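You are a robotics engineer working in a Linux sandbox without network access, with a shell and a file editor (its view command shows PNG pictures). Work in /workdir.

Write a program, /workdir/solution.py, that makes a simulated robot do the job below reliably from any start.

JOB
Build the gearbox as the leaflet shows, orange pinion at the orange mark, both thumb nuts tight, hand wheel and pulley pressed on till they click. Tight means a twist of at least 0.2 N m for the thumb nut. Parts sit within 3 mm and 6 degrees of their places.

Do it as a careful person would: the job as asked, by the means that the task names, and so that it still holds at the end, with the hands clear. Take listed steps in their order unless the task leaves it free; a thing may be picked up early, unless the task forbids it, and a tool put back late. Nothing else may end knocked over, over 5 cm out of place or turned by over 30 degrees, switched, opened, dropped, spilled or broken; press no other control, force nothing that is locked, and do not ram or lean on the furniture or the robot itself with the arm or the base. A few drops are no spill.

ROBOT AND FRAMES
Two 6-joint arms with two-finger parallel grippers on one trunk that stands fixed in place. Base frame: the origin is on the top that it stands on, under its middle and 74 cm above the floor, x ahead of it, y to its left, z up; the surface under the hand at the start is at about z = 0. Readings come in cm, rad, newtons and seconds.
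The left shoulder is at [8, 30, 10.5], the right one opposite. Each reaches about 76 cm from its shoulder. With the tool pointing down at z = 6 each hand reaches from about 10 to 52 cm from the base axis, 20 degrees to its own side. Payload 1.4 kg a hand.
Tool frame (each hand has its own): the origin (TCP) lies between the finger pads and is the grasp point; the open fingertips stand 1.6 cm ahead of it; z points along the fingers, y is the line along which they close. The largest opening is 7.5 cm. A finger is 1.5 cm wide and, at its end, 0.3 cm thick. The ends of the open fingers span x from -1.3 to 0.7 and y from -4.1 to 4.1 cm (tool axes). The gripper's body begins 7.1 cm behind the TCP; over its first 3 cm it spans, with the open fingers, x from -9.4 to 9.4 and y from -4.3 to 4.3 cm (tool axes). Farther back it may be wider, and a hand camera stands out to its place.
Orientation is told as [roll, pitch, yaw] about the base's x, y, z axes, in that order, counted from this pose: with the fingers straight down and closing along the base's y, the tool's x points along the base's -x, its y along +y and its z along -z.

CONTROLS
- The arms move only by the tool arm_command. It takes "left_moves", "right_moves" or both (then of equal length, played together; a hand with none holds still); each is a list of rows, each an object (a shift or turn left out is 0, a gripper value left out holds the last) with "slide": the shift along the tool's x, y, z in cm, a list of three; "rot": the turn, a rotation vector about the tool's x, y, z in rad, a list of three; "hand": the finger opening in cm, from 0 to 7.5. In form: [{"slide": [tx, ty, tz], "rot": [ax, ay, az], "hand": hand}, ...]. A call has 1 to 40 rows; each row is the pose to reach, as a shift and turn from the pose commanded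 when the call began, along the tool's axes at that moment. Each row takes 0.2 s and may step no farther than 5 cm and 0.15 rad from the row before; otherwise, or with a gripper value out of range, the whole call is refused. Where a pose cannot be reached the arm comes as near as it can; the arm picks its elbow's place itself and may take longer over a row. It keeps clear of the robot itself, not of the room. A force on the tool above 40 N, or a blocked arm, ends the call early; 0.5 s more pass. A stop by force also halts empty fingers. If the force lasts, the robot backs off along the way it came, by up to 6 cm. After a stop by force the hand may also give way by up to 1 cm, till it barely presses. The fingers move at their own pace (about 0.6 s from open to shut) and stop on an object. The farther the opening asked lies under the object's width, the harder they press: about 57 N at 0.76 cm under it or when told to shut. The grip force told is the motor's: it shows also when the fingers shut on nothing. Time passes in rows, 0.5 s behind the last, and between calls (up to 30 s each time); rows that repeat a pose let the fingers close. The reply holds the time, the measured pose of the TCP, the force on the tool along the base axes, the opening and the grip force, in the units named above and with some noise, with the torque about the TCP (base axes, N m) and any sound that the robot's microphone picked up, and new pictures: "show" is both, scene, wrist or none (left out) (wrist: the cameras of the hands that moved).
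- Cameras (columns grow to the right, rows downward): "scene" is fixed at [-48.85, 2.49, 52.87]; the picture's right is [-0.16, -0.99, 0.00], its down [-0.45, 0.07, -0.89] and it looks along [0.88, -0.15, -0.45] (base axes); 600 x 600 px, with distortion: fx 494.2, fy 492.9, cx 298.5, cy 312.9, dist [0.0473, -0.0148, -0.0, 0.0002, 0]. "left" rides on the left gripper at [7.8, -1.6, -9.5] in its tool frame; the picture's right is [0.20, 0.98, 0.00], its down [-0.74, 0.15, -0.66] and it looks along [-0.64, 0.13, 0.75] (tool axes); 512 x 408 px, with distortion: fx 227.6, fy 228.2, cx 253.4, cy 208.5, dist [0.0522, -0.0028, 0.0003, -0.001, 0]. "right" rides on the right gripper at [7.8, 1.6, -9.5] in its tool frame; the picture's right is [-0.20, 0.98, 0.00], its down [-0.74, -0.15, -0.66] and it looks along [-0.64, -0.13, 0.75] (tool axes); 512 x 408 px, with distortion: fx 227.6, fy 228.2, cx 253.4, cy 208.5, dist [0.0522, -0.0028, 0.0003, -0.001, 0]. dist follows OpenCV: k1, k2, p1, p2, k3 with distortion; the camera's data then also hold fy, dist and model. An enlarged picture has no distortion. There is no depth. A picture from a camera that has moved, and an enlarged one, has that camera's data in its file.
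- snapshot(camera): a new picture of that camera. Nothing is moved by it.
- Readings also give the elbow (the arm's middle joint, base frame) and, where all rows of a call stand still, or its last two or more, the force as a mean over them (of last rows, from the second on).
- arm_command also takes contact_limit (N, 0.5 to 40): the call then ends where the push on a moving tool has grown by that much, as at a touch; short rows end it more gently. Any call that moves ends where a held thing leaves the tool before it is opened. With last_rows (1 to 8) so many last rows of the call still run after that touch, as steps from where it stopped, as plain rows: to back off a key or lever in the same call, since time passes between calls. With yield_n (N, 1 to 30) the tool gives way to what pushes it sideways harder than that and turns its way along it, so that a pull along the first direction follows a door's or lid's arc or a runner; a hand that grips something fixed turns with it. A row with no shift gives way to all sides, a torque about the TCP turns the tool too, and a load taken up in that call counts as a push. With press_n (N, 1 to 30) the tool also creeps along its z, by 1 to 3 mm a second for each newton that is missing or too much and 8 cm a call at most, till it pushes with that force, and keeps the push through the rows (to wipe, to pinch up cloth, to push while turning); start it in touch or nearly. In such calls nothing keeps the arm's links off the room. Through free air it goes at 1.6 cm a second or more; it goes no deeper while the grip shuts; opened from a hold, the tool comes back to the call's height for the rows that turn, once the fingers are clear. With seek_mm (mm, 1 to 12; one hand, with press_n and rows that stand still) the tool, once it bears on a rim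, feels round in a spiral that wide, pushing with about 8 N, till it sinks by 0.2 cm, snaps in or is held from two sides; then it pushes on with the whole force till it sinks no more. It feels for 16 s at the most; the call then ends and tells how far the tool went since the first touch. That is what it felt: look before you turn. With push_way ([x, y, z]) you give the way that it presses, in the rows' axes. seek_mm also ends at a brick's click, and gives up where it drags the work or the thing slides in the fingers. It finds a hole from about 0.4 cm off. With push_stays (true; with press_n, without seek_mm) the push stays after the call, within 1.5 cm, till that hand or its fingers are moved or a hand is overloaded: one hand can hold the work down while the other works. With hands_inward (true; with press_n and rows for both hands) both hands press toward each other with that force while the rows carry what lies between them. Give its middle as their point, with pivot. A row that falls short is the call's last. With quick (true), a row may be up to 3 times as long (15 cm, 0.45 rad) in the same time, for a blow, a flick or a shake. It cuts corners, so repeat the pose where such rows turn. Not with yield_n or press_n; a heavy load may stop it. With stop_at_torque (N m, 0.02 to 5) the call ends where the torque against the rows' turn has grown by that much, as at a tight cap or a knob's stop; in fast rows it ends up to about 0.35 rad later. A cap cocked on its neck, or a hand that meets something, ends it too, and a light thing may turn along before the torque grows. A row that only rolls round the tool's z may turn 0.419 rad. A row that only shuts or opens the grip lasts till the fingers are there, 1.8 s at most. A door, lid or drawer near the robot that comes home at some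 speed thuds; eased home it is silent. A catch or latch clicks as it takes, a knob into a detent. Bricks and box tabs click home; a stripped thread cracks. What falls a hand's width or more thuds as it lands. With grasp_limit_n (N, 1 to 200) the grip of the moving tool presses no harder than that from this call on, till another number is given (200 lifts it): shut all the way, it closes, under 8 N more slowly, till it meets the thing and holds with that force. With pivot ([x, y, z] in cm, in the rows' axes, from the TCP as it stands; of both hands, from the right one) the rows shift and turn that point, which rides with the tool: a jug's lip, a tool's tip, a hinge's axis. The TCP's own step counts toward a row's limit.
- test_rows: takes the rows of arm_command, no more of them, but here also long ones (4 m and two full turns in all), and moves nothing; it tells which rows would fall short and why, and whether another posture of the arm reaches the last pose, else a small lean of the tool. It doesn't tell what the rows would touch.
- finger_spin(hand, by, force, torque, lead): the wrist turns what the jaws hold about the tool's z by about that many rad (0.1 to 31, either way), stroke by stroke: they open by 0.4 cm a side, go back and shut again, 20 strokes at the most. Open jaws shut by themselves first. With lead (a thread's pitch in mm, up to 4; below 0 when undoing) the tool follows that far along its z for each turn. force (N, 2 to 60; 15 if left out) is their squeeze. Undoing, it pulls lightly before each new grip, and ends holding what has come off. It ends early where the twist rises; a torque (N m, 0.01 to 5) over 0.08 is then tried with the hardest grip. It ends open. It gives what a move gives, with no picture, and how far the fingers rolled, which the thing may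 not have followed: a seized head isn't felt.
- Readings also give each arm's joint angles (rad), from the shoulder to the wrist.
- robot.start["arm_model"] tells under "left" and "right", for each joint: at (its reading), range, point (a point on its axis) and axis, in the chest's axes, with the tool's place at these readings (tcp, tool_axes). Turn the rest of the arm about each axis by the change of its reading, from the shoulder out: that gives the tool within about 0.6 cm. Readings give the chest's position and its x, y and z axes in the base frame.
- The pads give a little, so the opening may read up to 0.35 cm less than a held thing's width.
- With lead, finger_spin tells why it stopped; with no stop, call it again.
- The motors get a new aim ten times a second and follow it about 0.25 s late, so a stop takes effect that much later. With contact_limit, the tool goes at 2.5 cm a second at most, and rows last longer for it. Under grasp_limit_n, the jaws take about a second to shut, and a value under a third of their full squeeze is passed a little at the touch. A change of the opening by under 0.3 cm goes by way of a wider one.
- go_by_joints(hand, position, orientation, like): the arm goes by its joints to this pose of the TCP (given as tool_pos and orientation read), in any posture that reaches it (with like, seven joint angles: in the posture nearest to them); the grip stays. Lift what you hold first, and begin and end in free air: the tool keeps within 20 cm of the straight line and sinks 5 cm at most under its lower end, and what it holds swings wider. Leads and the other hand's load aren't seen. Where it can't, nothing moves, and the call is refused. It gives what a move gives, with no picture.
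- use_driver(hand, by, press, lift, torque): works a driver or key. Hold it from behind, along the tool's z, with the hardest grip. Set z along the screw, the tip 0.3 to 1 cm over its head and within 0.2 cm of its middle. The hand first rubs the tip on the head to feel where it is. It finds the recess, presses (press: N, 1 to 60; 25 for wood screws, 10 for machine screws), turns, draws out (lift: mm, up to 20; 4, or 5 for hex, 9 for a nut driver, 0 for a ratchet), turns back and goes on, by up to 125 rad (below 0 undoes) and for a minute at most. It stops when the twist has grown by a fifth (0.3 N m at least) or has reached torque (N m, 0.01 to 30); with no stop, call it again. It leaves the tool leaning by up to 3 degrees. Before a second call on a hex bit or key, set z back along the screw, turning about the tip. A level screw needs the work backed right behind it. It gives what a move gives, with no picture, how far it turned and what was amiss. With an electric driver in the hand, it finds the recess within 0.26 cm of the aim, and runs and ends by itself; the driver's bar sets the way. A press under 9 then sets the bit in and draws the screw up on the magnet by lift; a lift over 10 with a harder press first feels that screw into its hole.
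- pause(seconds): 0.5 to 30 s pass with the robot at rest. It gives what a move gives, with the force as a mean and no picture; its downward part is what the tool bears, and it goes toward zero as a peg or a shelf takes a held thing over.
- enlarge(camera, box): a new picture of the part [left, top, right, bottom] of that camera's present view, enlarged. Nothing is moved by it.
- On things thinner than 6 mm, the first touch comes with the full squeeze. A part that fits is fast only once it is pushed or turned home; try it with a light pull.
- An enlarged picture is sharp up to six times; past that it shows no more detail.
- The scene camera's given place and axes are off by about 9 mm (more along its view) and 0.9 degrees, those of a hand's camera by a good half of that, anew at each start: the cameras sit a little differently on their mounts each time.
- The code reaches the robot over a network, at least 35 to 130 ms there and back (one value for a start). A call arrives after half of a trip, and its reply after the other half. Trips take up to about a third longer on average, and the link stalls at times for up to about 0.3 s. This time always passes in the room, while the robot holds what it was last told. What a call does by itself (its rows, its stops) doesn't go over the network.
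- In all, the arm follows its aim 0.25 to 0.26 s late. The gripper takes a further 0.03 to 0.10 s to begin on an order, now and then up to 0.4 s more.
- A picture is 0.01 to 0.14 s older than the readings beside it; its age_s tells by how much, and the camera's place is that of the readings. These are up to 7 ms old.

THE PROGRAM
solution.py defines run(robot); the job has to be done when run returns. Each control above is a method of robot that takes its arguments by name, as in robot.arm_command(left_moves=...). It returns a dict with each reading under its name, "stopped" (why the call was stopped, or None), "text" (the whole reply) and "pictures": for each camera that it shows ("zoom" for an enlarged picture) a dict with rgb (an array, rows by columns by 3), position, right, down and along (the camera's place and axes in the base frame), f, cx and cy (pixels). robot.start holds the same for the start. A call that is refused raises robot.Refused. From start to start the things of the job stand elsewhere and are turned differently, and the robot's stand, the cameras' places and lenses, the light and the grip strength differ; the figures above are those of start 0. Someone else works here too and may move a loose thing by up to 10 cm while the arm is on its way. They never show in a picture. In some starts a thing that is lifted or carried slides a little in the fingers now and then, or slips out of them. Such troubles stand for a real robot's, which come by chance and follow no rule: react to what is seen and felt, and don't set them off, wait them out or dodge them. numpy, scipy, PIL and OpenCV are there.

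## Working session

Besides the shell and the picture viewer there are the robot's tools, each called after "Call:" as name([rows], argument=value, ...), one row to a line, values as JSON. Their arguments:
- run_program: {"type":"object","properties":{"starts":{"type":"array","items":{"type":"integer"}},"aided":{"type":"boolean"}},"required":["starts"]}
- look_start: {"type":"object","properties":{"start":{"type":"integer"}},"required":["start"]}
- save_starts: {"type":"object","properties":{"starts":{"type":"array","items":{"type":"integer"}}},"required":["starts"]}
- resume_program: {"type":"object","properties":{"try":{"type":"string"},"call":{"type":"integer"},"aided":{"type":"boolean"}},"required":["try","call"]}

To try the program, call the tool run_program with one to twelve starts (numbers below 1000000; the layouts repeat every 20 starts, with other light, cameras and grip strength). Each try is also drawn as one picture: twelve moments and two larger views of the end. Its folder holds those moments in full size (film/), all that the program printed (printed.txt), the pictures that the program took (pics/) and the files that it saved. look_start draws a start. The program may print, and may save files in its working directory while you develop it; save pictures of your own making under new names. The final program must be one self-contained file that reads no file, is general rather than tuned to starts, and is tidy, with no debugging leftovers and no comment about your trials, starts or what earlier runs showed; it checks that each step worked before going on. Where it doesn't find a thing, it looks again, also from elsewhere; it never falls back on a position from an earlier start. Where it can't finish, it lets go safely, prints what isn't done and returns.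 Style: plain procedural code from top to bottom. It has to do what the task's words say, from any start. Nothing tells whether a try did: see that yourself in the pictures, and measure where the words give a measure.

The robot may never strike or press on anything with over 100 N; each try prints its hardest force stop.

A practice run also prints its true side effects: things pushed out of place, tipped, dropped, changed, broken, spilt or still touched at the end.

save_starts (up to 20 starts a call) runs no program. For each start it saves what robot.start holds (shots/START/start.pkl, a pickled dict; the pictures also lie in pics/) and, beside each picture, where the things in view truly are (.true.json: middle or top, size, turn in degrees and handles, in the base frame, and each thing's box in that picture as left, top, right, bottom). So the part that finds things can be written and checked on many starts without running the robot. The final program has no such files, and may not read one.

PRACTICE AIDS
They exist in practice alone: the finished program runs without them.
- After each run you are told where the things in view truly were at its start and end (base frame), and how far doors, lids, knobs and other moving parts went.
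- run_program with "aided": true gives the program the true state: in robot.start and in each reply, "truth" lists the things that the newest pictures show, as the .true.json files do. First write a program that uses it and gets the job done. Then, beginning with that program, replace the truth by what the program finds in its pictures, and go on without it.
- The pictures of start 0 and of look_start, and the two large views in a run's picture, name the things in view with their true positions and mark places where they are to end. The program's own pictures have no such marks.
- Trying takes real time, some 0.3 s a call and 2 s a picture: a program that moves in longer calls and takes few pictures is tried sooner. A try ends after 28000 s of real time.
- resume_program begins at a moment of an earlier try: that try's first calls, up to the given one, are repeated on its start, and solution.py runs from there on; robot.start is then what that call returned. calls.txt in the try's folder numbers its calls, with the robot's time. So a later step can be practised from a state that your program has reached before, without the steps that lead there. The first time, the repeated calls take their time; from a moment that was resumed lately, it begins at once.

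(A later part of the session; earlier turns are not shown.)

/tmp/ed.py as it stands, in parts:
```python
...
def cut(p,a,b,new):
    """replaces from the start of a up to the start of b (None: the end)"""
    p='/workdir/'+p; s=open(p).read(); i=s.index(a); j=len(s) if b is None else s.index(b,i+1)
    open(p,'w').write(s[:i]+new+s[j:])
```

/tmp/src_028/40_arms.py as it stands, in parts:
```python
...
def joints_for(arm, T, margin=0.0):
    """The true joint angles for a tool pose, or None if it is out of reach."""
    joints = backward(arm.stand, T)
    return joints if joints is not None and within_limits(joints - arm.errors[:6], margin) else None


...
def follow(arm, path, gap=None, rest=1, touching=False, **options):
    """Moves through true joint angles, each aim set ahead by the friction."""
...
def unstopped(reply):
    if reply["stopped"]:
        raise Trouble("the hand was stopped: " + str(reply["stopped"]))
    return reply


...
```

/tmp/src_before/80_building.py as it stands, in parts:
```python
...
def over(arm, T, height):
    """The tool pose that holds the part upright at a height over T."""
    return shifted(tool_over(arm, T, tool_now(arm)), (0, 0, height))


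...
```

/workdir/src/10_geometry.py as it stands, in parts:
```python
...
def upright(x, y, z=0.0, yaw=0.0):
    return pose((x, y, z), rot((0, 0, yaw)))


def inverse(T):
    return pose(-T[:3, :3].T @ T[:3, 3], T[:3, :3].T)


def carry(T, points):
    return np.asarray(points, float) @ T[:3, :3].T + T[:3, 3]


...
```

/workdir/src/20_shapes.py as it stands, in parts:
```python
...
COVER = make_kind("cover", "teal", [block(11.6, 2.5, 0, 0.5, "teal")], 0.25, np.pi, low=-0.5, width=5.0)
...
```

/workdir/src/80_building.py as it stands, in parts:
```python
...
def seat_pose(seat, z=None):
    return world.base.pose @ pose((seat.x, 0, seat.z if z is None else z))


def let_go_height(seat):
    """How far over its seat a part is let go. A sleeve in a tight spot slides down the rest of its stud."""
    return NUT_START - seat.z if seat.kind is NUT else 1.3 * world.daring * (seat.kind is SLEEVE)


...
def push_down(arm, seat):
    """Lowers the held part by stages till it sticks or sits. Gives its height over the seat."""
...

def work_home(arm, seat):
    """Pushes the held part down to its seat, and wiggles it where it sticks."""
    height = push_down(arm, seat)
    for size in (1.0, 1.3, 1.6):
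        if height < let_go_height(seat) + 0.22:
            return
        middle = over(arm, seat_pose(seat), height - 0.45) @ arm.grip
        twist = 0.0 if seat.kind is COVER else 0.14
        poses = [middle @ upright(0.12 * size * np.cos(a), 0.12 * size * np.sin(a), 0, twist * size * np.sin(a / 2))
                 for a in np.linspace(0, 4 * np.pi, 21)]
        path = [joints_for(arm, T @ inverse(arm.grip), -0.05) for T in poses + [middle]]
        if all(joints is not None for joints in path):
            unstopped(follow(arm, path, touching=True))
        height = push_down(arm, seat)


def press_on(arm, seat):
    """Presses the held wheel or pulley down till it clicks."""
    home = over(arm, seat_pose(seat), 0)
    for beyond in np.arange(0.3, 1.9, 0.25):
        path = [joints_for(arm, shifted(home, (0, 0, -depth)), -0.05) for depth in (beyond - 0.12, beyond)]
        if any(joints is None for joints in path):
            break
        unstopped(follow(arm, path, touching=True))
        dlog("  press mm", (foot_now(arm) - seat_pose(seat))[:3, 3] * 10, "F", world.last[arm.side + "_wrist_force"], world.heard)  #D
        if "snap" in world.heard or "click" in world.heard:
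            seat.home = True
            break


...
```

View /tmp/a.png

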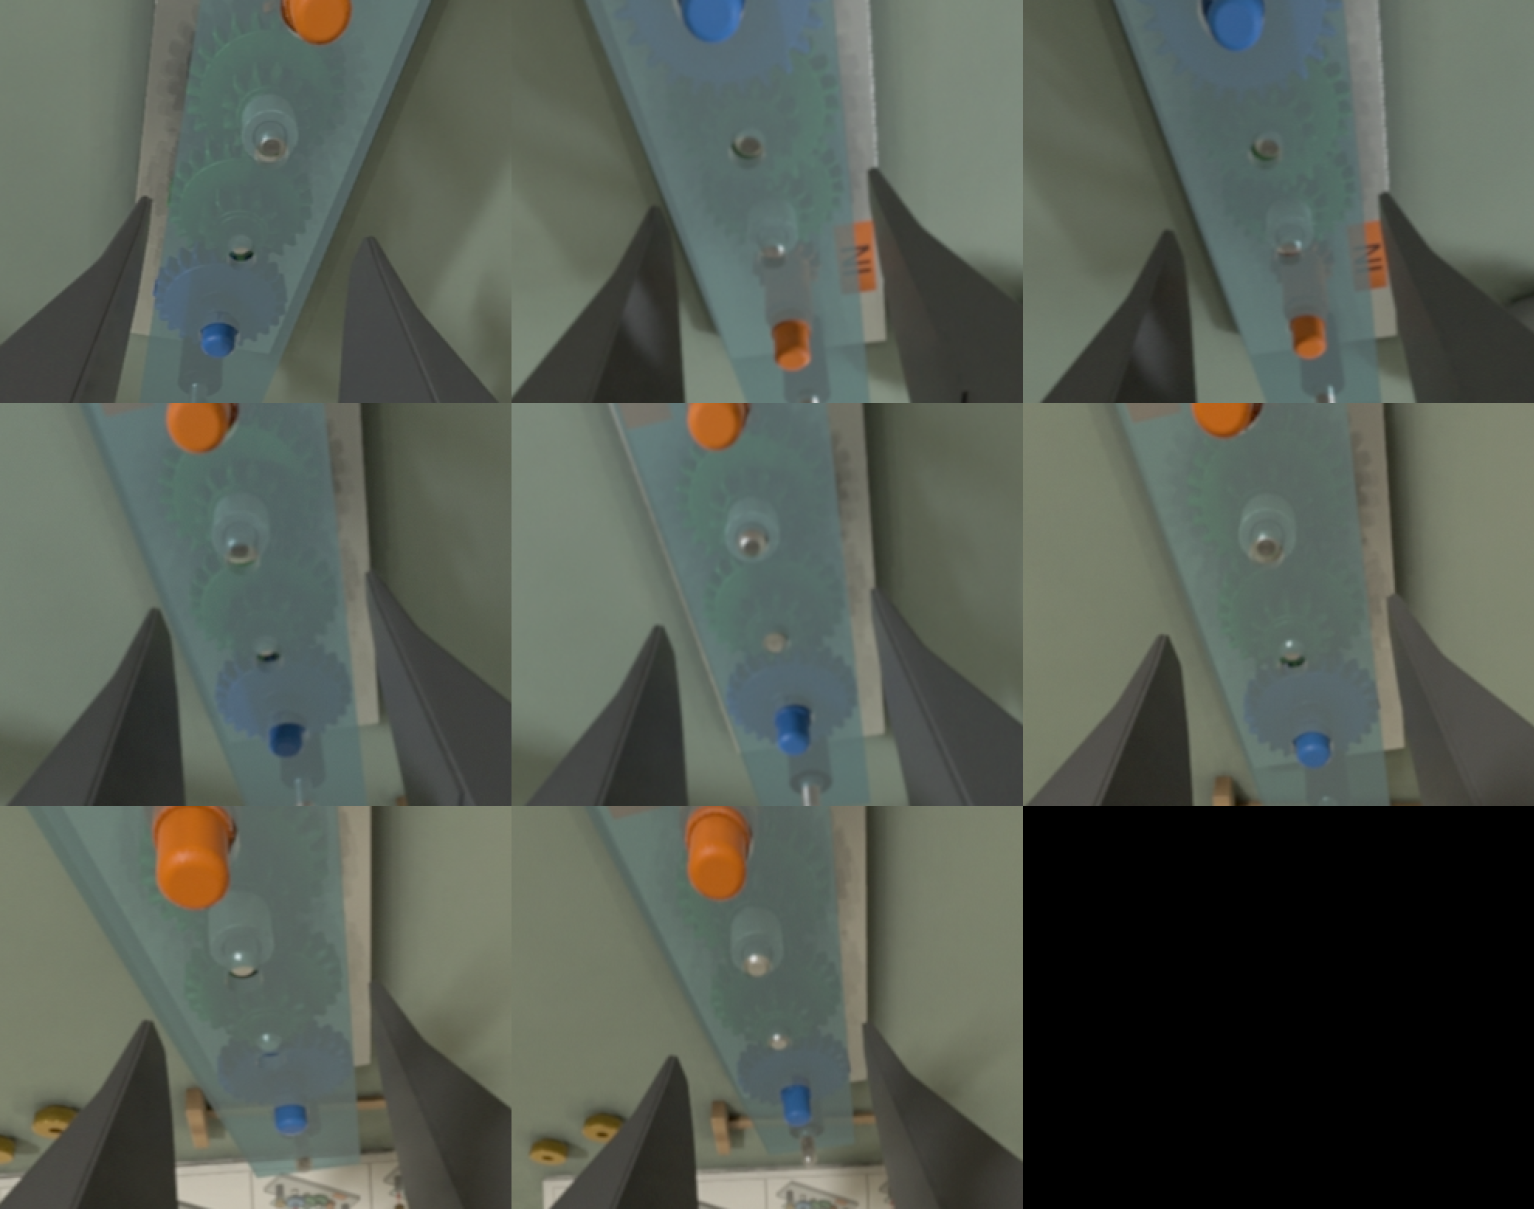

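```bash
cd /workdir; python3 - <<'E'
exec(open('/workdir/dev/ed.py').read())
cut('src/80_building.py','def work_home(','def press_on(','''def work_home(arm, seat):
    """Pushes the held part down to its seat. Where it sticks it is wiggled, and the cover is also lifted off the axles' tips."""
    height = push_down(arm, seat)
    twist, bounce, sizes = (0, 0.8, np.linspace(1.2, 2.2, 6)) if seat.kind is COVER else (0.14, 0, (1.0, 1.3, 1.6))
    for count, size in enumerate(sizes):
        if height < let_go_height(seat) + 0.22:
            return
        middle = over(arm, seat_pose(seat), height - 0.45) @ arm.grip
        poses = [middle @ upright(*carry(upright(0, 0, bounce * (a < 4), a + 2.4 * count), (0.12 * size, 0, 0)), twist * size * np.sin(a / 2))
                 for a in np.linspace(0, 4 * np.pi, 21)]
        path = [joints_for(arm, T @ inverse(arm.grip), -0.05) for T in poses + [middle]]
        if all(joints is not None for joints in path):
            unstopped(follow(arm, path, touching=True))
        height = push_down(arm, seat)


''')
E
python3 dev/build.py dev/hook.py
```

```text
2275 lines
```

Call:
run_program(starts=[100,102,105,109,110,113,119,103])

```text
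start 100: the program ran to its end; ended at 1908 s after 1073 calls; force stops 0; side effects: none; picture: runs/031_start100/film.png
truly, at the start (base frame, cm): gearbox base middle [30.7, -25.3, 3.7], turned 43.0 degrees; steel axle middle [15.3, 13.7, 3.2], turned -39.0 degrees; steel axle middle [18.1, 11.4, 3.2], turned -39.0 degrees; steel axle middle [20.9, 9.2, 3.2], turned -39.0 degrees; steel axle middle [23.6, 6.9, 3.2], turned -39.0 degrees; short spacer middle [18.7, -4.1, 0.6], turned -7.0 degrees; short spacer middle [10.0, -5.2, 0.6], turned 32.0 degrees; short spacer middle [29.4, 8.9, 0.6], turned 175.0 degrees; pillar sleeve middle [29.4, -11.0, 2.0], turned 107.0 degrees; pillar sleeve middle [17.1, 4.0, 2.0], turned -80.0 degrees; input pinion middle [41.2, -30.1, 2.8], turned -1.0 degrees; double gear middle [47.4, -23.6, 1.2], turned -53.0 degrees; double gear middle [57.8, -23.4, 1.2], turned -55.0 degrees; output gear middle [53.0, -32.3, 1.6], turned 167.0 degrees; acrylic cover middle [40.8, -6.1, 1.9], turned -50.0 degrees; thumb nut middle [51.4, -17.1, 0.7], turned -4.0 degrees
truly, at the end (base frame, cm): gearbox base middle [30.6, -25.1, 3.7], turned 41.0 degrees; steel axle middle [29.3, -26.3, 3.2], turned -118.0 degrees; steel axle middle [32.0, -23.9, 3.2], turned -120.0 degrees; short spacer middle [34.7, -21.5, 2.4], turned -25.0 degrees; short spacer middle [34.7, -21.5, 3.6], turned -16.0 degrees; short spacer middle [29.3, -26.3, 4.8], turned 27.0 degrees; short spacer middle [32.0, -23.9, 2.4], turned 114.0 degrees; pillar sleeve middle [22.9, -31.7, 3.4], turned 107.0 degrees; pillar sleeve middle [38.3, -18.4, 3.4], turned -87.0 degrees; input pinion middle [26.5, -28.6, 4.6], turned 12.0 degrees; double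 gear middle [29.3, -26.3, 3.0], turned -20.0 degrees; double gear middle [32.0, -23.9, 4.2], turned -138.0 degrees; output gear middle [34.7, -21.5, 5.8], turned 71.0 degrees; acrylic cover middle [30.6, -25.1, 5.7], turned -139.0 degrees; thumb nut middle [22.9, -31.7, 6.6], turned -145.0 degrees; thumb nut middle [38.3, -18.4, 6.6], turned -107.0 degrees
[111 222s] slid axle [ 0.01 -0.07  1.85] [-0.09  1.58]
[319 582s] ! spacer on axle 2: the seat is out of reach with this grip
[403 719s] slid sleeve [1.71 0.04 7.82] [0.36 2.86]
[429 772s] ! cover: the hand was stopped: stopped in row 9 (right hand): the held thing left the tool; the commanded pose is now the measured one
[436 779s] ! cover: the cover is not where it was
[452 805s] ! cover: the hand was stopped: stopped in row 10 (right hand): the held thing left the tool; the commanded pose is now the measured one
[455 808s] ! cover: no hand can bring a cover to its place
[459 819s] ! cover: no hand can bring a cover to its place
[465 835s] ! cover: a pose is out of reach
[999 1765s] ! thumb nut 2: the thumb nut 2 binds above the cover
The gearbox is built.
[1073 1908s] cpu 136

start 102: the program ran to its end; ended at 1677 s after 998 calls; force stops 0; side effects: none; picture: runs/031_start102/film.png
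truly, at the start (base frame, cm): gearbox base middle [31.0, -22.5, 3.7], turned 58.0 degrees; steel axle middle [14.9, 12.5, 3.2], turned -36.0 degrees; steel axle middle [17.8, 10.4, 3.2], turned -36.0 degrees; steel axle middle [20.7, 8.2, 3.2], turned -36.0 degrees; steel axle middle [23.6, 6.1, 3.2], turned -36.0 degrees; short spacer middle [3.3, 16.2, 0.6], turned 66.0 degrees; short spacer middle [29.5, 9.1, 0.6], turned -135.0 degrees; short spacer middle [29.5, 13.5, 0.6], turned -45.0 degrees; short spacer middle [20.7, -6.2, 0.6], turned 1.0 degrees; pillar sleeve middle [-1.2, 14.9, 2.0], turned -127.0 degrees; pillar sleeve middle [12.3, 7.3, 2.0], turned 122.0 degrees; input pinion middle [42.5, -29.1, 2.8], turned -167.0 degrees; double gear middle [49.1, -25.8, 1.2], turned -45.0 degrees; double gear middle [54.8, -29.8, 1.2], turned 129.0 degrees; output gear middle [47.7, -39.2, 1.6], turned -119.0 degrees; acrylic cover middle [40.3, -6.4, 1.9], turned -45.0 degrees
truly, at the end (base frame, cm): gearbox base middle [31.1, -22.5, 3.7], turned 58.0 degrees; steel axle middle [32.1, -21.0, 3.2], turned -30.0 degrees; steel axle middle [30.2, -24.0, 3.2], turned -43.0 degrees; short spacer middle [30.2, -24.0, 4.8], turned 113.0 degrees; short spacer middle [34.1, -17.9, 2.4], turned -162.0 degrees; short spacer middle [34.1, -17.9, 3.6], turned -165.0 degrees; short spacer middle [32.1, -21.0, 2.4], turned -12.0 degrees; pillar sleeve middle [36.6, -13.9, 3.4], turned -79.0 degrees; pillar sleeve middle [25.7, -31.1, 3.4], turned 89.0 degrees; input pinion middle [28.2, -27.1, 4.6], turned -120.0 degrees; double gear middle [30.2, -24.0, 3.0], turned -5.0 degrees; double gear middle [32.1, -21.0, 4.2], turned 75.0 degrees; output gear middle [34.2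, -17.9, 5.8], turned -73.0 degrees; acrylic cover middle [31.2, -22.5, 5.7], turned 57.0 degrees; thumb nut middle [25.7, -31.1, 6.6], turned -73.0 degrees; thumb nut middle [36.6, -13.9, 6.6], turned -91.0 degrees
The gearbox is built.
[998 1677s] cpu 109

start 105: the program ran to its end; ended at 688 s after 389 calls; force stops 0; side effects: none; picture: runs/031_start105/film.png
truly, at the start (base frame, cm): gearbox base middle [29.6, -16.2, 3.7], turned -50.0 degrees; steel axle middle [18.0, 11.1, 3.2], turned -43.0 degrees; steel axle middle [20.6, 8.7, 3.2], turned -43.0 degrees; steel axle middle [23.3, 6.2, 3.2], turned -43.0 degrees; steel axle middle [25.9, 3.8, 3.2], turned -43.0 degrees; short spacer middle [19.4, -2.3, 0.6], turned -69.0 degrees; short spacer middle [21.5, 25.9, 0.6], turned -174.0 degrees; short spacer middle [12.2, 24.0, 0.6], turned -81.0 degrees; short spacer middle [40.8, -16.1, 0.6], turned 114.0 degrees; pillar sleeve middle [30.0, -4.7, 2.0], turned 101.0 degrees; pillar sleeve middle [10.9, 3.5, 2.0], turned -38.0 degrees; input pinion middle [25.4, -25.7, 2.8], turned 177.0 degrees; double gear middle [52.0, -24.8, 1.2], turned -51.0 degrees; double gear middle [59.1, -33.1, 1.2], turned -48.0 degrees; output gear middle [43.3, -37.7, 1.6], turned 119.0 degrees; acrylic cover middle [40.3, -6.4, 1.9], turned -45.0 degrees
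truly, at the end (base frame, cm): gearbox base middle [29.6, -16.2, 3.7], turned -50.0 degrees; steel axle middle [28.4, -14.8, 3.2], turned -87.0 degrees; steel axle middle [30.8, -17.5, 3.2], turned -80.0 degrees; steel axle middle [33.1, -20.3, 3.2], turned -89.0 degrees; short spacer middle [30.8, -17.5, 2.4], turned -178.0 degrees; short spacer middle [33.1, -20.3, 3.6], turned 6.0 degrees; short spacer middle [12.2, 24.0, 0.6], turned -81.0 degrees; short spacer middle [33.1, -20.3, 2.4], turned 95.0 degrees; pillar sleeve middle [30.0, -4.7, 2.0], turned 101.0 degrees; pillar sleeve middle [10.9, 3.5, 2.0], turned -38.0 degrees; input pinion middle [26.0, -12.1, 4.6], turned -90.0 degrees; double gear middle [28.4, -14.7, 3.0], turned -117.0 degrees; double gear middle [30.8, -17.5, 4.2], turned 28.0 degrees; output gear middle [43.3, -37.7, 1.6], turned 119.0 degrees; acrylic cover middle [40.3, -6.4, 1.9], turned -45.0 degrees; thumb nut middle [51.1, -17.3, 0.7], turned -48.0 degrees
602s] short left row 2 of 5 aim [-23.93 -23.08  55.09 -22.49   7.64 -23.69] other [ 12.42  12.2   10.93 -15.38 -10.58  57.38] tool [11.45 23.25  4.23] gap 3.0 body -0.3 apart 28.0
[342 602s] ! spacer on axle 2: the hand was stopped: it cannot go there
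[348 611s] short left row 2 of 5 aim [-23.63 -23.69  49.31 -16.51   6.22 -23.28] other [ 12.37  11.93   9.51 -13.65 -10.62  57.32] tool [12.22 23.43  6.69] gap 3.0 body 0.5 apart 28.1
[348 611s] ! spacer on axle 2: the hand was stopped: it cannot go there
[353 620s] short left row 4 of 5 aim [-24.29 -22.25  55.13 -23.64   6.03 -24.1 ] other [ 12.32  11.88   9.53 -13.76 -10.58  57.29] tool [11.89 23.46  3.88] gap 3.0 body 0.2 apart 27.8
[353 620s] ! spacer on axle 2: the hand was stopped: it cannot go there
[358 629s] short left row 3 of 5 aim [-23.55 -22.59  53.19 -21.34   7.36 -23.01] other [ 12.35  11.87   9.52 -13.8  -10.62  57.34] tool [11.98 23.21  4.86] gap 3.0 body 0.2 apart 28.0
[358 629s] ! spacer on axle 2: the hand was stopped: it cannot go there
[363 638s] short left row 3 of 5 aim [-24.27 -22.5   53.2  -21.39   6.57 -23.51] other [ 12.34  11.89   9.48 -13.77 -10.62  57.33] tool [11.98 23.3   4.79] gap 3.0 body 0.2 apart 27.7
[363 638s] ! spacer on axle 2: the hand was stopped: it cannot go there
[368 648s] short left row 3 of 5 aim [-23.95 -22.5   53.13 -21.36   6.61 -23.55] other [ 12.4   11.8    9.5  -13.78 -10.53  57.4 ] tool [12.04 23.31  4.81] gap 3.0 body 0.2 apart 27.8
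[368 648s] ! spacer on axle 2: the hand was stopped: it cannot go there
[373 658s] short left row 3 of 5 aim [-23.87 -22.47  53.13 -21.36   6.67 -23.45] other [ 12.43  11.83   9.39 -13.69 -10.52  57.32] tool [12.04 23.31  4.81] gap 2.9 body 0.2 apart 27.8
[373 658s] ! spacer on axle 2: the hand was stopped: it cannot go there
[378 668s] short left row 3 of 5 aim [-23.47 -22.43  53.18 -21.37   6.69 -23.51] other [ 12.39  11.8    9.38 -13.73 -10.57  57.29] tool [12.06 23.36  4.8 ] gap 3.0 body 0.2 apart 28.0
[378 668s] ! spacer on axle 2: the hand was stopped: it cannot go there
[383 678s] short left row 3 of 5 aim [-23.81 -22.41  53.09 -21.3    6.63 -23.47] other [ 12.39  11.89   9.25 -13.69 -10.57  57.29] tool [12.04 23.33  4.83] gap 3.0 body 0.2 apart 27.8
[383 678s] ! spacer on axle 2: the hand was stopped: it cannot go there
Stopped: spacer on axle 2: the hand was stopped: it cannot go there
Not done: spacer on axle 2, output gear, sleeve 1, sleeve 2, cover, thumb nut 1, thumb nut 2, pulley, hand wheel
[389 688s] cpu 104

start 109: the program ran to its end; ended at 1855 s after 1047 calls; force stops 0; side effects: none; picture: runs/031_start109/film.png
truly, at the start (base frame, cm): gearbox base middle [30.6, 8.4, 3.7], turned -92.0 degrees; steel axle middle [43.8, 42.8, 3.2], turned -105.0 degrees; steel axle middle [42.9, 39.3, 3.2], turned -105.0 degrees; steel axle middle [42.0, 35.8, 3.2], turned -105.0 degrees; steel axle middle [41.1, 32.3, 3.2], turned -105.0 degrees; short spacer middle [38.5, 9.7, 0.6], turned -52.0 degrees; short spacer middle [21.8, 17.6, 0.6], turned -149.0 degrees; short spacer middle [48.9, 45.2, 0.6], turned -102.0 degrees; pillar sleeve middle [29.3, 30.7, 2.0], turned -111.0 degrees; input pinion middle [18.3, -9.2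, 2.8], turned 122.0 degrees; double gear middle [41.8, -16.2, 1.2], turned 87.0 degrees; acrylic cover middle [44.0, 7.0, 1.9], turned -90.0 degrees; thumb nut middle [43.6, -8.4, 0.7], turned 44.0 degrees; thumb nut middle [50.9, -15.0, 0.7], turned -81.0 degrees; hand wheel middle [43.2, -27.1, 1.6], turned -156.0 degrees; output pulley middle [28.5, -29.8, 0.7], turned 143.0 degrees
truly, at the end (base frame, cm): gearbox base middle [30.7, 8.3, 3.7], turned -92.0 degrees; steel axle middle [30.9, 13.8, 3.2], turned -150.0 degrees; steel axle middle [30.8, 10.2, 3.2], turned -162.0 degrees; steel axle middle [30.6, 6.5, 3.2], turned -164.0 degrees; steel axle middle [30.5, 2.9, 3.2], turned -148.0 degrees; short spacer middle [30.8, 10.1, 4.8], turned -67.0 degrees; short spacer middle [30.5, 2.9, 3.6], turned -107.0 degrees; short spacer middle [30.7, 6.5, 2.4], turned 157.0 degrees; pillar sleeve middle [31.2, 18.6, 3.4], turned -83.0 degrees; pillar sleeve middle [30.4, -1.9, 3.4], turned -92.0 degrees; input pinion middle [30.9, 13.9, 4.6], turned 108.0 degrees; double gear middle [30.8, 10.2, 3.0], turned -11.0 degrees; double gear middle [30.6, 6.5, 4.2], turned 120.0 degrees; output gear middle [30.5, 2.9, 5.8], turned -3.0 degrees; acrylic cover middle [30.7, 8.4, 5.7], turned -92.0 degrees; thumb nut middle [31.1, 18.5, 6.6], turned 90.0 degrees
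[1004 1785s] ! pulley: the pulley does not go in
The gearbox is built.
[1047 1855s] cpu 162

start 110: the program ran to its end; ended at 5941 s after 3309 calls; force stops 0; side effects: none; picture: runs/031_start110/film.png
truly, at the start (base frame, cm): gearbox base middle [26.9, -15.4, 3.7], turned -46.0 degrees; steel axle middle [16.8, 12.6, 3.2], turned -44.0 degrees; steel axle middle [19.4, 10.1, 3.2], turned -44.0 degrees; steel axle middle [22.0, 7.6, 3.2], turned -44.0 degrees; steel axle middle [24.5, 5.1, 3.2], turned -44.0 degrees; short spacer middle [12.8, 14.8, 0.6], turned -31.0 degrees; short spacer middle [28.4, 11.3, 0.6], turned -37.0 degrees; short spacer middle [25.7, 26.2, 0.6], turned 134.0 degrees; short spacer middle [11.6, 21.9, 0.6], turned 10.0 degrees; pillar sleeve middle [18.8, -19.5, 2.0], turned 60.0 degrees; input pinion middle [33.8, -36.9, 2.8], turned 129.0 degrees; double gear middle [45.0, -29.5, 1.2], turned -89.0 degrees; double gear middle [58.7, -27.5, 1.2], turned -34.0 degrees; output gear middle [35.3, -46.5, 1.6], turned -114.0 degrees; acrylic cover middle [36.4, -7.9, 1.9], turned -57.0 degrees; thumb nut middle [55.0, -17.9, 0.7], turned -124.0 degrees
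truly, at the end (base frame, cm): gearbox base middle [25.6, -16.8, 3.7], turned -52.0 degrees; short spacer middle [28.9, -21.1, 2.4], turned -44.0 degrees; short spacer middle [24.4, -15.4, 4.8], turned 62.0 degrees; pillar sleeve middle [19.3, -8.8, 3.4], turned 101.0 degrees; pillar sleeve middle [31.9, -24.8, 3.4], turned 26.0 degrees; input pinion middle [22.2, -12.5, 4.6], turned -142.0 degrees; double gear middle [24.5, -15.4, 3.0], turned -111.0 degrees; double gear middle [26.7, -18.2, 4.2], turned 158.0 degrees; output gear middle [28.9, -21.1, 5.8], turned -66.0 degrees; acrylic cover middle [25.5, -16.8, 5.7], turned 128.0 degrees; thumb nut middle [31.9, -24.9, 6.7], turned 43.0 degrees; thumb nut middle [19.3, -8.8, 6.6], turned 10.0 degrees; hand wheel middle [65.2, -20.1, 1.6], turned 132.0 degrees; output pulley middle [51.8, -42.1, 0.7], turned 152.0 degrees; axle rack middle [20.7, 9.0, 1.0], turned -44.0 degrees; cover rest middle [36.5, -7.8, 0.8], turned -57.0 degrees
[240 443s] ! upper spacer on axle 4: a pose is out of reach
[253 472s] ! upper spacer on axle 4: the seat is out of reach with this grip
[259 491s] ! upper spacer on axle 4: there is no clear way
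[445 813s] slid sleeve [-0.93 -0.1   2.11] [0.31 3.1 ]
[774 1385s] ! thumb nut 2: the hand was stopped: stopped in row 9 (right hand): the held thing left the tool; the commanded pose is now the measured one
[782 1395s] ! thumb nut 2: the thumb nut is not where it was
[1161 2070s] ! thumb nut 2: the thumb nut 2 does not get tight
[1518 2713s] ! thumb nut 2: the thumb nut 2 does not get tight
[1875 3359s] ! thumb nut 2: the thumb nut 2 does not get tight
[2234 3997s] ! thumb nut 2: the thumb nut 2 does not get tight
[2591 4638s] ! thumb nut 2: the thumb nut 2 does not get tight
[2948 5282s] ! thumb nut 2: the thumb nut 2 does not get tight
[3305 5934s] ! thumb nut 2: the thumb nut 2 does not get tight
Stopped: thumb nut 2: the thumb nut 2 does not get tight
Not done: thumb nut 2, pulley, hand wheel
[3309 5941s] cpu 425

start 113: the program ran to its end; ended at 1800 s after 1052 calls; force stops 0; side effects: gb cover is still touched; picture: runs/031_start113/film.png
truly, at the start (base frame, cm): gearbox base middle [19.3, -19.0, 3.7], turned 177.0 degrees; steel axle middle [46.0, 15.5, 3.2], turned -85.0 degrees; steel axle middle [46.3, 11.9, 3.2], turned -85.0 degrees; steel axle middle [46.7, 8.3, 3.2], turned -85.0 degrees; steel axle middle [47.0, 4.7, 3.2], turned -85.0 degrees; short spacer middle [33.3, -10.9, 0.6], turned -56.0 degrees; short spacer middle [39.8, 10.9, 0.6], turned -147.0 degrees; pillar sleeve middle [34.2, -6.5, 2.0], turned -112.0 degrees; input pinion middle [35.3, -17.6, 2.8], turned 15.0 degrees; double gear middle [31.0, -32.4, 1.2], turned -75.0 degrees; double gear middle [32.6, -44.6, 1.2], turned -117.0 degrees; output gear middle [13.6, -38.9, 1.6], turned -130.0 degrees; acrylic cover middle [43.3, -10.7, 1.9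], turned -89.0 degrees; thumb nut middle [45.6, -26.4, 0.7], turned -14.0 degrees; thumb nut middle [42.8, -33.3, 0.7], turned -40.0 degrees; hand wheel middle [46.7, -43.2, 1.6], turned -66.0 degrees
truly, at the end (base frame, cm): gearbox base middle [19.2, -18.7, 3.7], turned 176.0 degrees; steel axle middle [13.8, -18.3, 3.3], turned 167.0 degrees; steel axle middle [17.4, -18.5, 3.3], turned -126.0 degrees; steel axle middle [21.1, -18.8, 3.2], turned -107.0 degrees; short spacer middle [21.0, -18.8, 4.8], turned 128.0 degrees; pillar sleeve middle [29.4, -19.4, 3.4], turned -127.0 degrees; input pinion middle [24.7, -19.1, 4.6], turned 17.0 degrees; double gear middle [17.4, -18.5, 4.2], turned -70.0 degrees; double gear middle [21.1, -18.8, 3.0], turned -88.0 degrees; output gear middle [13.8, -18.2, 5.8], turned -107.0 degrees; acrylic cover middle [19.3, -18.7, 5.7], turned 176.0 degrees; thumb nut middle [29.4, -19.5, 6.6], turned 169.0 degrees; hand wheel middle [24.7, -19.1, 7.8], turned -51.0 degrees; output pulley middle [13.8, -18.2, 6.9], turned 20.0 degrees; cover rest middle [43.3, -10.7, 0.8], turned -89.0 degrees; axle rack middle [46.7, 10.2, 1.0], turned -85.0 degrees
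[250 462s] short right row 3 of 6 aim [ 70.21 -15.28  46.42 -28.05   1.18 -23.23] other [105.45   6.02  -9.   -10.73  -0.36   0.86] tool [ 12.62 -17.73   4.69] gap 1.5 body 1.1 apart 31.3
[424 763s] short left row 5 of 23 aim [-86.4   20.47  13.17 -77.1   -2.91   0.27] other [ 15.24 -21.27  16.9   -9.61  -0.43   0.34] tool [  9.9  -18.12   6.2 ] gap 1.9 body -4.8 apart 0.9
The gearbox is built.
[1052 1800s] cpu 98

start 119: the program ran to its end; ended at 430 s after 256 calls; force stops 0; side effects: none; picture: runs/031_start119/film.png
truly, at the start (base frame, cm): gearbox base middle [27.1, 40.9, 3.7], turned 80.0 degrees; steel axle middle [42.7, 58.5, 3.2], turned -93.0 degrees; steel axle middle [42.5, 54.9, 3.2], turned -93.0 degrees; steel axle middle [42.4, 51.3, 3.2], turned -93.0 degrees; steel axle middle [42.2, 47.7, 3.2], turned -93.0 degrees; short spacer middle [15.4, 54.2, 0.6], turned -115.0 degrees; short spacer middle [17.1, 48.1, 0.6], turned -126.0 degrees; short spacer middle [28.0, 21.1, 0.6], turned -128.0 degrees; short spacer middle [59.8, 54.3, 0.6], turned -177.0 degrees; pillar sleeve middle [49.6, 71.7, 2.0], turned -133.0 degrees; pillar sleeve middle [42.1, 65.5, 2.0], turned -55.0 degrees; input pinion middle [16.0, 26.0, 2.8], turned -97.0 degrees; double gear middle [32.7, 13.0, 1.2], turned 107.0 degrees; double gear middle [14.6, 17.5, 1.2], turned 157.0 degrees; output gear middle [8.9, 6.6, 1.6], turned 126.0 degrees; acrylic cover middle [41.3, 29.7, 1.9], turned -85.0 degrees
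truly, at the end (base frame, cm): gearbox base middle [27.1, 40.9, 3.7], turned 80.0 degrees; steel axle middle [27.4, 42.7, 3.2], turned -130.0 degrees; steel axle middle [26.8, 39.1, 3.2], turned 0.0 degrees; steel axle middle [26.1, 35.5, 3.2], turned -168.0 degrees; steel axle middle [42.2, 47.8, 3.2], turned -93.0 degrees; short spacer middle [15.4, 54.2, 0.6], turned -115.0 degrees; short spacer middle [17.1, 48.1, 0.6], turned -126.0 degrees; short spacer middle [28.0, 21.1, 0.6], turned -128.0 degrees; short spacer middle [59.8, 54.3, 0.6], turned -177.0 degrees; pillar sleeve middle [49.6, 71.7, 2.0], turned -133.0 degrees; pillar sleeve middle [42.1, 65.5, 2.0], turned -55.0 degrees; input pinion middle [16.0, 26.0, 2.8], turned -97.0 degrees; double gear middle [32.7, 13.0, 1.2], turned 107.0 degrees; double gear middle [14.6, 17.5, 1.2], turned 157.0 degrees; output gear middle [8.9, 6.6, 1.6], turned 126.0 degrees; acrylic cover middle [41.3, 29.7, 1.9], turned -85.0 degrees
[147 246s] ! axle 4: the axle rack is not where it was
[155 255s] ! axle 4: the axle rack is not where it was
[164 264s] ! axle 4: the axle is not where it was
Stopped: the axle is nowhere to be seen
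Not done: axle 4, spacer on axle 3, lower spacer on axle 4, upper spacer on axle 4, pinion, double gear on axle 2, double gear on axle 3, spacer on axle 2, output gear, sleeve 1, sleeve 2, cover, thumb nut 1, thumb nut 2, pulley, hand wheel
[256 430s] cpu 45

start 103: the program ran to its end; ended at 1712 s after 998 calls; force stops 0; side effects: none; picture: runs/031_start103/film.png
truly, at the start (base frame, cm): gearbox base middle [30.8, -15.9, 3.7], turned -45.0 degrees; steel axle middle [17.5, 16.7, 3.2], turned -45.0 degrees; steel axle middle [20.1, 14.2, 3.2], turned -45.0 degrees; steel axle middle [22.7, 11.6, 3.2], turned -45.0 degrees; steel axle middle [25.2, 9.1, 3.2], turned -45.0 degrees; short spacer middle [18.7, -26.8, 0.6], turned -4.0 degrees; short spacer middle [9.5, -0.2, 0.6], turned 63.0 degrees; short spacer middle [5.5, 10.7, 0.6], turned 117.0 degrees; short spacer middle [24.2, 18.2, 0.6], turned 22.0 degrees; pillar sleeve middle [22.2, -22.9, 2.0], turned 149.0 degrees; pillar sleeve middle [16.7, -3.7, 2.0], turned -21.0 degrees; input pinion middle [43.6, -36.1, 2.8], turned -47.0 degrees; double gear middle [49.2, -27.4, 1.2], turned -40.0 degrees; double gear middle [59.8, -35.0, 1.2], turned -51.0 degrees; output gear middle [35.7, -45.2, 1.6], turned 11.0 degrees; acrylic cover middle [33.7, -4.1, 1.9], turned -45.0 degrees
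truly, at the end (base frame, cm): gearbox base middle [30.6, -15.9, 3.7], turned -46.0 degrees; steel axle middle [31.9, -17.2, 3.2], turned -25.0 degrees; pillar sleeve middle [23.5, -8.6, 3.4], turned -166.0 degrees; pillar sleeve middle [37.7, -23.3, 3.4], turned -137.0 degrees; input pinion middle [26.8, -12.0, 4.6], turned 31.0 degrees; double gear middle [29.3, -14.7, 3.0], turned -25.0 degrees; double gear middle [31.8, -17.3, 4.2], turned -55.0 degrees; output gear middle [34.3, -19.9, 5.8], turned 62.0 degrees; acrylic cover middle [30.6, -16.0, 5.7], turned -46.0 degrees; thumb nut middle [23.5, -8.6, 6.6], turned -117.0 degrees; thumb nut middle [37.7, -23.3, 6.6], turned 117.0 degrees; hand wheel middle [26.8, -12.0, 7.8], turned 37.0 degrees; output pulley middle [34.3, -19.9, 6.9], turned -20.0 degrees; cover rest middle [33.8, -4.1, 0.8], turned -45.0 degrees
[179 322s] slid axle [-0.99  0.32  0.18] [ 0.72 -2.08]
[948 1632s] ! pulley: the pulley is not where it was
The gearbox is built.
[998 1712s] cpu 120
```

```bash
cd /workdir; for s in 100 102 105 109 110 113 119 103; do d=runs/031_start$s; echo $s $(stat -c '%y' $d/solution.py | cut -c12-19) $(stat -c '%y' $d/v/0001* | cut -c12-19) $(stat -c '%y' $d/dlog.txt | cut -c12-19) $(stat -c '%y' $d/film.png | cut -c12-19); done; uptime; free -m; df -h /workdir | tail -1
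```

```text
100 05:28:05 05:28:12 06:33:40 00:00:00
102 05:28:04 05:28:11 06:25:48 00:00:00
105 05:27:43 05:27:52 05:43:09 00:00:00
109 05:28:04 05:28:11 06:35:51 00:00:00
110 05:27:43 05:27:51 10:48:11 00:00:00
113 05:27:43 05:27:52 07:11:14 00:00:00
119 05:27:44 05:27:54 05:36:14 00:00:00
103 05:28:05 05:28:12 06:29:07 00:00:00
 11:54:05 up 18:23,  0 users,  load average: 0.08, 0.03, 0.00
               total        used        free      shared  buff/cache   available
Mem:            3984         333        3719          13         112        3651
Swap:              0           0           0
/dev/vda        252G  5.2G   76G   7% /
```

```bash
cd /workdir; awk '/== thumb nut 2/{f=1} f' runs/031_start110/dlog.txt | grep -v -E "base found|base in doubt|hover" | cut -c1-210 | head -62; grep -c stroke runs/031_start110/dlog.txt; grep -i -E "crack|thud|heard" runs/031_start110/dlog.txt | head -5
```

```text
[760 1355s] == thumb nut 2 cpu 102
[760 1355s] pick thumb nut right cost 0.3 lean 0 [ 54.97 -18.13   0.  ]
[764 1372s]   stand thumb nut found 0.90/78 match 0.89 moved mm [2.77 0.4  2.51] z 0.25
[765 1374s]   arrive off mm [3.63 1.08 2.32]
[766 1375s]   arrive off mm [4.43 1.19 2.5 ]
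[769 1377s]   stand thumb nut found 0.81/78 match 0.90 moved mm [-0.11  0.7   1.35] z 0.39
[771 1380s]   at grip, off mm [ 0.1  -0.04  0.54] F [11.2, 1.8, 2.4]
[772 1382s]   shut: gap 2.45 grip N 49.5
[774 1385s]    !! ['stopped in row 9 (right hand): the held thing left the tool; the commanded pose is now the measured one']
[774 1385s] ! thumb nut 2: the hand was stopped: stopped in row 9 (right hand): the held thing left the tool; the commanded pose is now the measured one
[778 1390s] pick thumb nut right cost 0.0 lean 0 [ 48.68 -21.07   0.  ]
[780 1394s]   stand thumb nut found 0.00/78 match 0.04 moved mm [-12.26   0.79  -0.46] z -0.05
[782 1395s]   stand thumb nut found 0.06/78 match 0.28 moved mm [-15.25  12.62  -2.5 ] z -0.25
[782 1395s] ! thumb nut 2: the thumb nut is not where it was
[787 1402s]    thumb nut 0.57 [array([ 45.97, -19.07])] 1
[787 1402s] pick thumb nut right cost 0.0 lean 0 [ 45.97 -19.07   0.  ]
[789 1404s]   stand thumb nut found 0.88/78 match 0.92 moved mm [-0.21 -0.23 -2.11] z -0.21
[792 1408s]   stand thumb nut found 0.83/78 match 0.92 moved mm [ 0.35  0.06 -0.61] z -0.27
[794 1411s]   at grip, off mm [0.44 0.29 1.28] F [0.1, -0.9, 3.6]
[795 1412s]   shut: gap 2.43 grip N 49.9
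[798 1416s]   held thumb nut found 0.71/45 wide 0.70 moved mm [-0.48  0.17  0.13] wide [-0.87  0.1   0.64] [-0.07 -0.54] gap 2.43
[801 1420s]   held thumb nut found 0.76/45 wide 0.74 moved mm [-0.39  0.17  0.07] wide [-0.64  0.13  0.44] [-0.02  0.21] gap 2.43
[804 1426s]   entered mm [ 0.46  0.97 -8.2 ] F [0.0, -1.1, 1.2]
[808 1429s]   seated thumb nut 2 found 0.94/78 off mm [-0.48  0.64 -2.79]
[808 1429s] screw right 31 lean 0
[810 1436s]   seated thumb nut 2 found 0.95/78 off mm [ 0.49 -0.08 -3.46]
[813 1442s]   seated thumb nut 2 found 0.86/78 off mm [ 1.13 -0.62 -1.89]
[815 1447s]   at grip, off mm [0.74 0.29 1.23] F [0.0, -0.5, 2.1]
[825 1463s]   idle [0.07 0.06 0.1  0.08 0.05 0.09 0.07 0.09 0.06 0.06]
[827 1469s]   seated thumb nut 2 found 0.82/78 off mm [ 0.87 -0.87 -2.13]
[829 1473s]   shut: gap 2.43 grip N 50.1
[841 1491s]   stroke 3.0 [-0.01  0.03 -0.05 -0.02 -0.03 -0.03 -0.   -0.04  0.    0.04] drag [1.18 1.   1.49 6.3  2.2  2.5 ] mean [ 0.17 -0.04  0.98  0.04 -0.54  0.25]
[843 1497s]   seated thumb nut 2 found 0.83/78 off mm [ 0.87 -1.09 -2.33]
[845 1500s]   shut: gap 2.51 grip N 50.2
[857 1518s]   stroke 6.0 [-0.02 -0.04 -0.06 -0.02 -0.01  0.   -0.02 -0.01  0.   -0.05] drag [0.95 0.8  1.16 6.5  2.6  3.5 ] mean [-0.02  0.2   0.73  0.04  0.28 -0.05]
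[859 1524s]   seated thumb nut 2 found 0.83/78 off mm [ 0.82 -1.12 -2.47]
[861 1530s]   shut: gap 2.46 grip N 49.9
[873 1547s]   stroke 9.0 [-0.02 -0.   -0.03 -0.05  0.03 -0.02  0.01  0.02  0.    0.04] drag [1.37 0.84 1.41 6.3  2.1  3.1 ] mean [-0.2   0.14  0.92  0.06  0.2   0.36]
[875 1554s]   seated thumb nut 2 found 0.85/78 off mm [ 1.07 -1.71 -2.17]
[877 1557s]   shut: gap 2.44 grip N 49.9
[889 1574s]   stroke 12.0 [ 0.01 -0.   -0.06 -0.02  0.01 -0.05  0.04 -0.05 -0.01  0.01] drag [1.18 1.08 1.4  6.5  2.   3.  ] mean [-0.07  0.43  0.89 -0.02  0.22  0.53]
[891 1580s]   seated thumb nut 2 found 0.87/78 off mm [ 1.01 -1.05 -1.96]
[893 1586s]   shut: gap 2.42 grip N 50.1
[905 1604s]   stroke 15.0 [-0.03 -0.01 -0.09 -0.02 -0.02 -0.01 -0.   -0.03 -0.02  0.  ] drag [1.64 1.68 1.07 6.   2.4  3.  ] mean [-0.32  0.39  0.6  -0.2   0.28  0.29]
[907 1610s]   seated thumb nut 2 found 0.87/78 off mm [ 0.99 -1.3  -1.85]
[909 1616s]   shut: gap 2.49 grip N 50.3
[921 1634s]   stroke 18.0 [ 0.   -0.01 -0.04 -0.01  0.02 -0.06 -0.02 -0.02  0.02 -0.02] drag [1.48 1.46 1.23 7.7  2.9  2.3 ] mean [-0.28  0.39  0.77 -0.56  0.32 -0.13]
[923 1640s]   seated thumb nut 2 found 0.92/78 off mm [ 0.8  -1.71 -2.2 ]
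[925 1646s]   shut: gap 2.48 grip N 49.5
[937 1664s]   stroke 21.0 [-0.03 -0.02 -0.02 -0.02 -0.   -0.03 -0.   -0.01  0.   -0.01] drag [1.   0.9  1.46 5.9  2.5  2.9 ] mean [ 0.02  0.21  0.71 -0.23  0.08  0.23]
[939 1670s]   seated thumb nut 2 found 0.86/78 off mm [ 0.86 -0.57 -1.99]
[941 1675s]   shut: gap 2.49 grip N 49.9
[953 1693s]   stroke 24.0 [-0.03  0.01 -0.07 -0.05 -0.   -0.01  0.04 -0.01  0.   -0.01] drag [0.82 1.2  1.59 5.5  1.3  3.2 ] mean [-0.08  0.17  1.07  0.09  0.01  0.55]
[955 1699s]   seated thumb nut 2 found 0.79/78 off mm [ 0.89 -1.1  -1.81]
[957 1704s]   shut: gap 2.47 grip N 50.2
[969 1722s]   stroke 27.0 [-0.03 -0.01 -0.07 -0.05 -0.01 -0.03 -0.03 -0.03 -0.02 -0.01] drag [1.37 1.27 1.3  6.6  1.9  3.5 ] mean [-0.26  0.62  0.81 -0.02  0.19  0.75]
[971 1728s]   seated thumb nut 2 found 0.86/78 off mm [ 1.07 -1.01 -1.88]
[973 1733s]   shut: gap 2.46 grip N 50.3
[985 1751s]   stroke 30.0 [-0.02  0.01 -0.01 -0.03 -0.01 -0.02 -0.01  0.01  0.05 -0.02] drag [1.24 1.22 1.08 6.8  2.4  2.8 ] mean [-0.15  0.4   0.74 -0.14  0.47  0.16]
[987 1757s]   seated thumb nut 2 found 0.87/78 off mm [ 0.89 -1.16 -1.85]
[989 1763s]   shut: gap 2.47 grip N 49.8
[1001 1781s]   stroke 33.0 [ 0.   -0.   -0.05 -0.02 -0.04 -0.05  0.01 -0.02  0.02 -0.01] drag [1.2  1.01 1.33 6.6  2.1  2.7 ] mean [-0.19  0.31  0.85 -0.64  0.34  0.35]
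160
```

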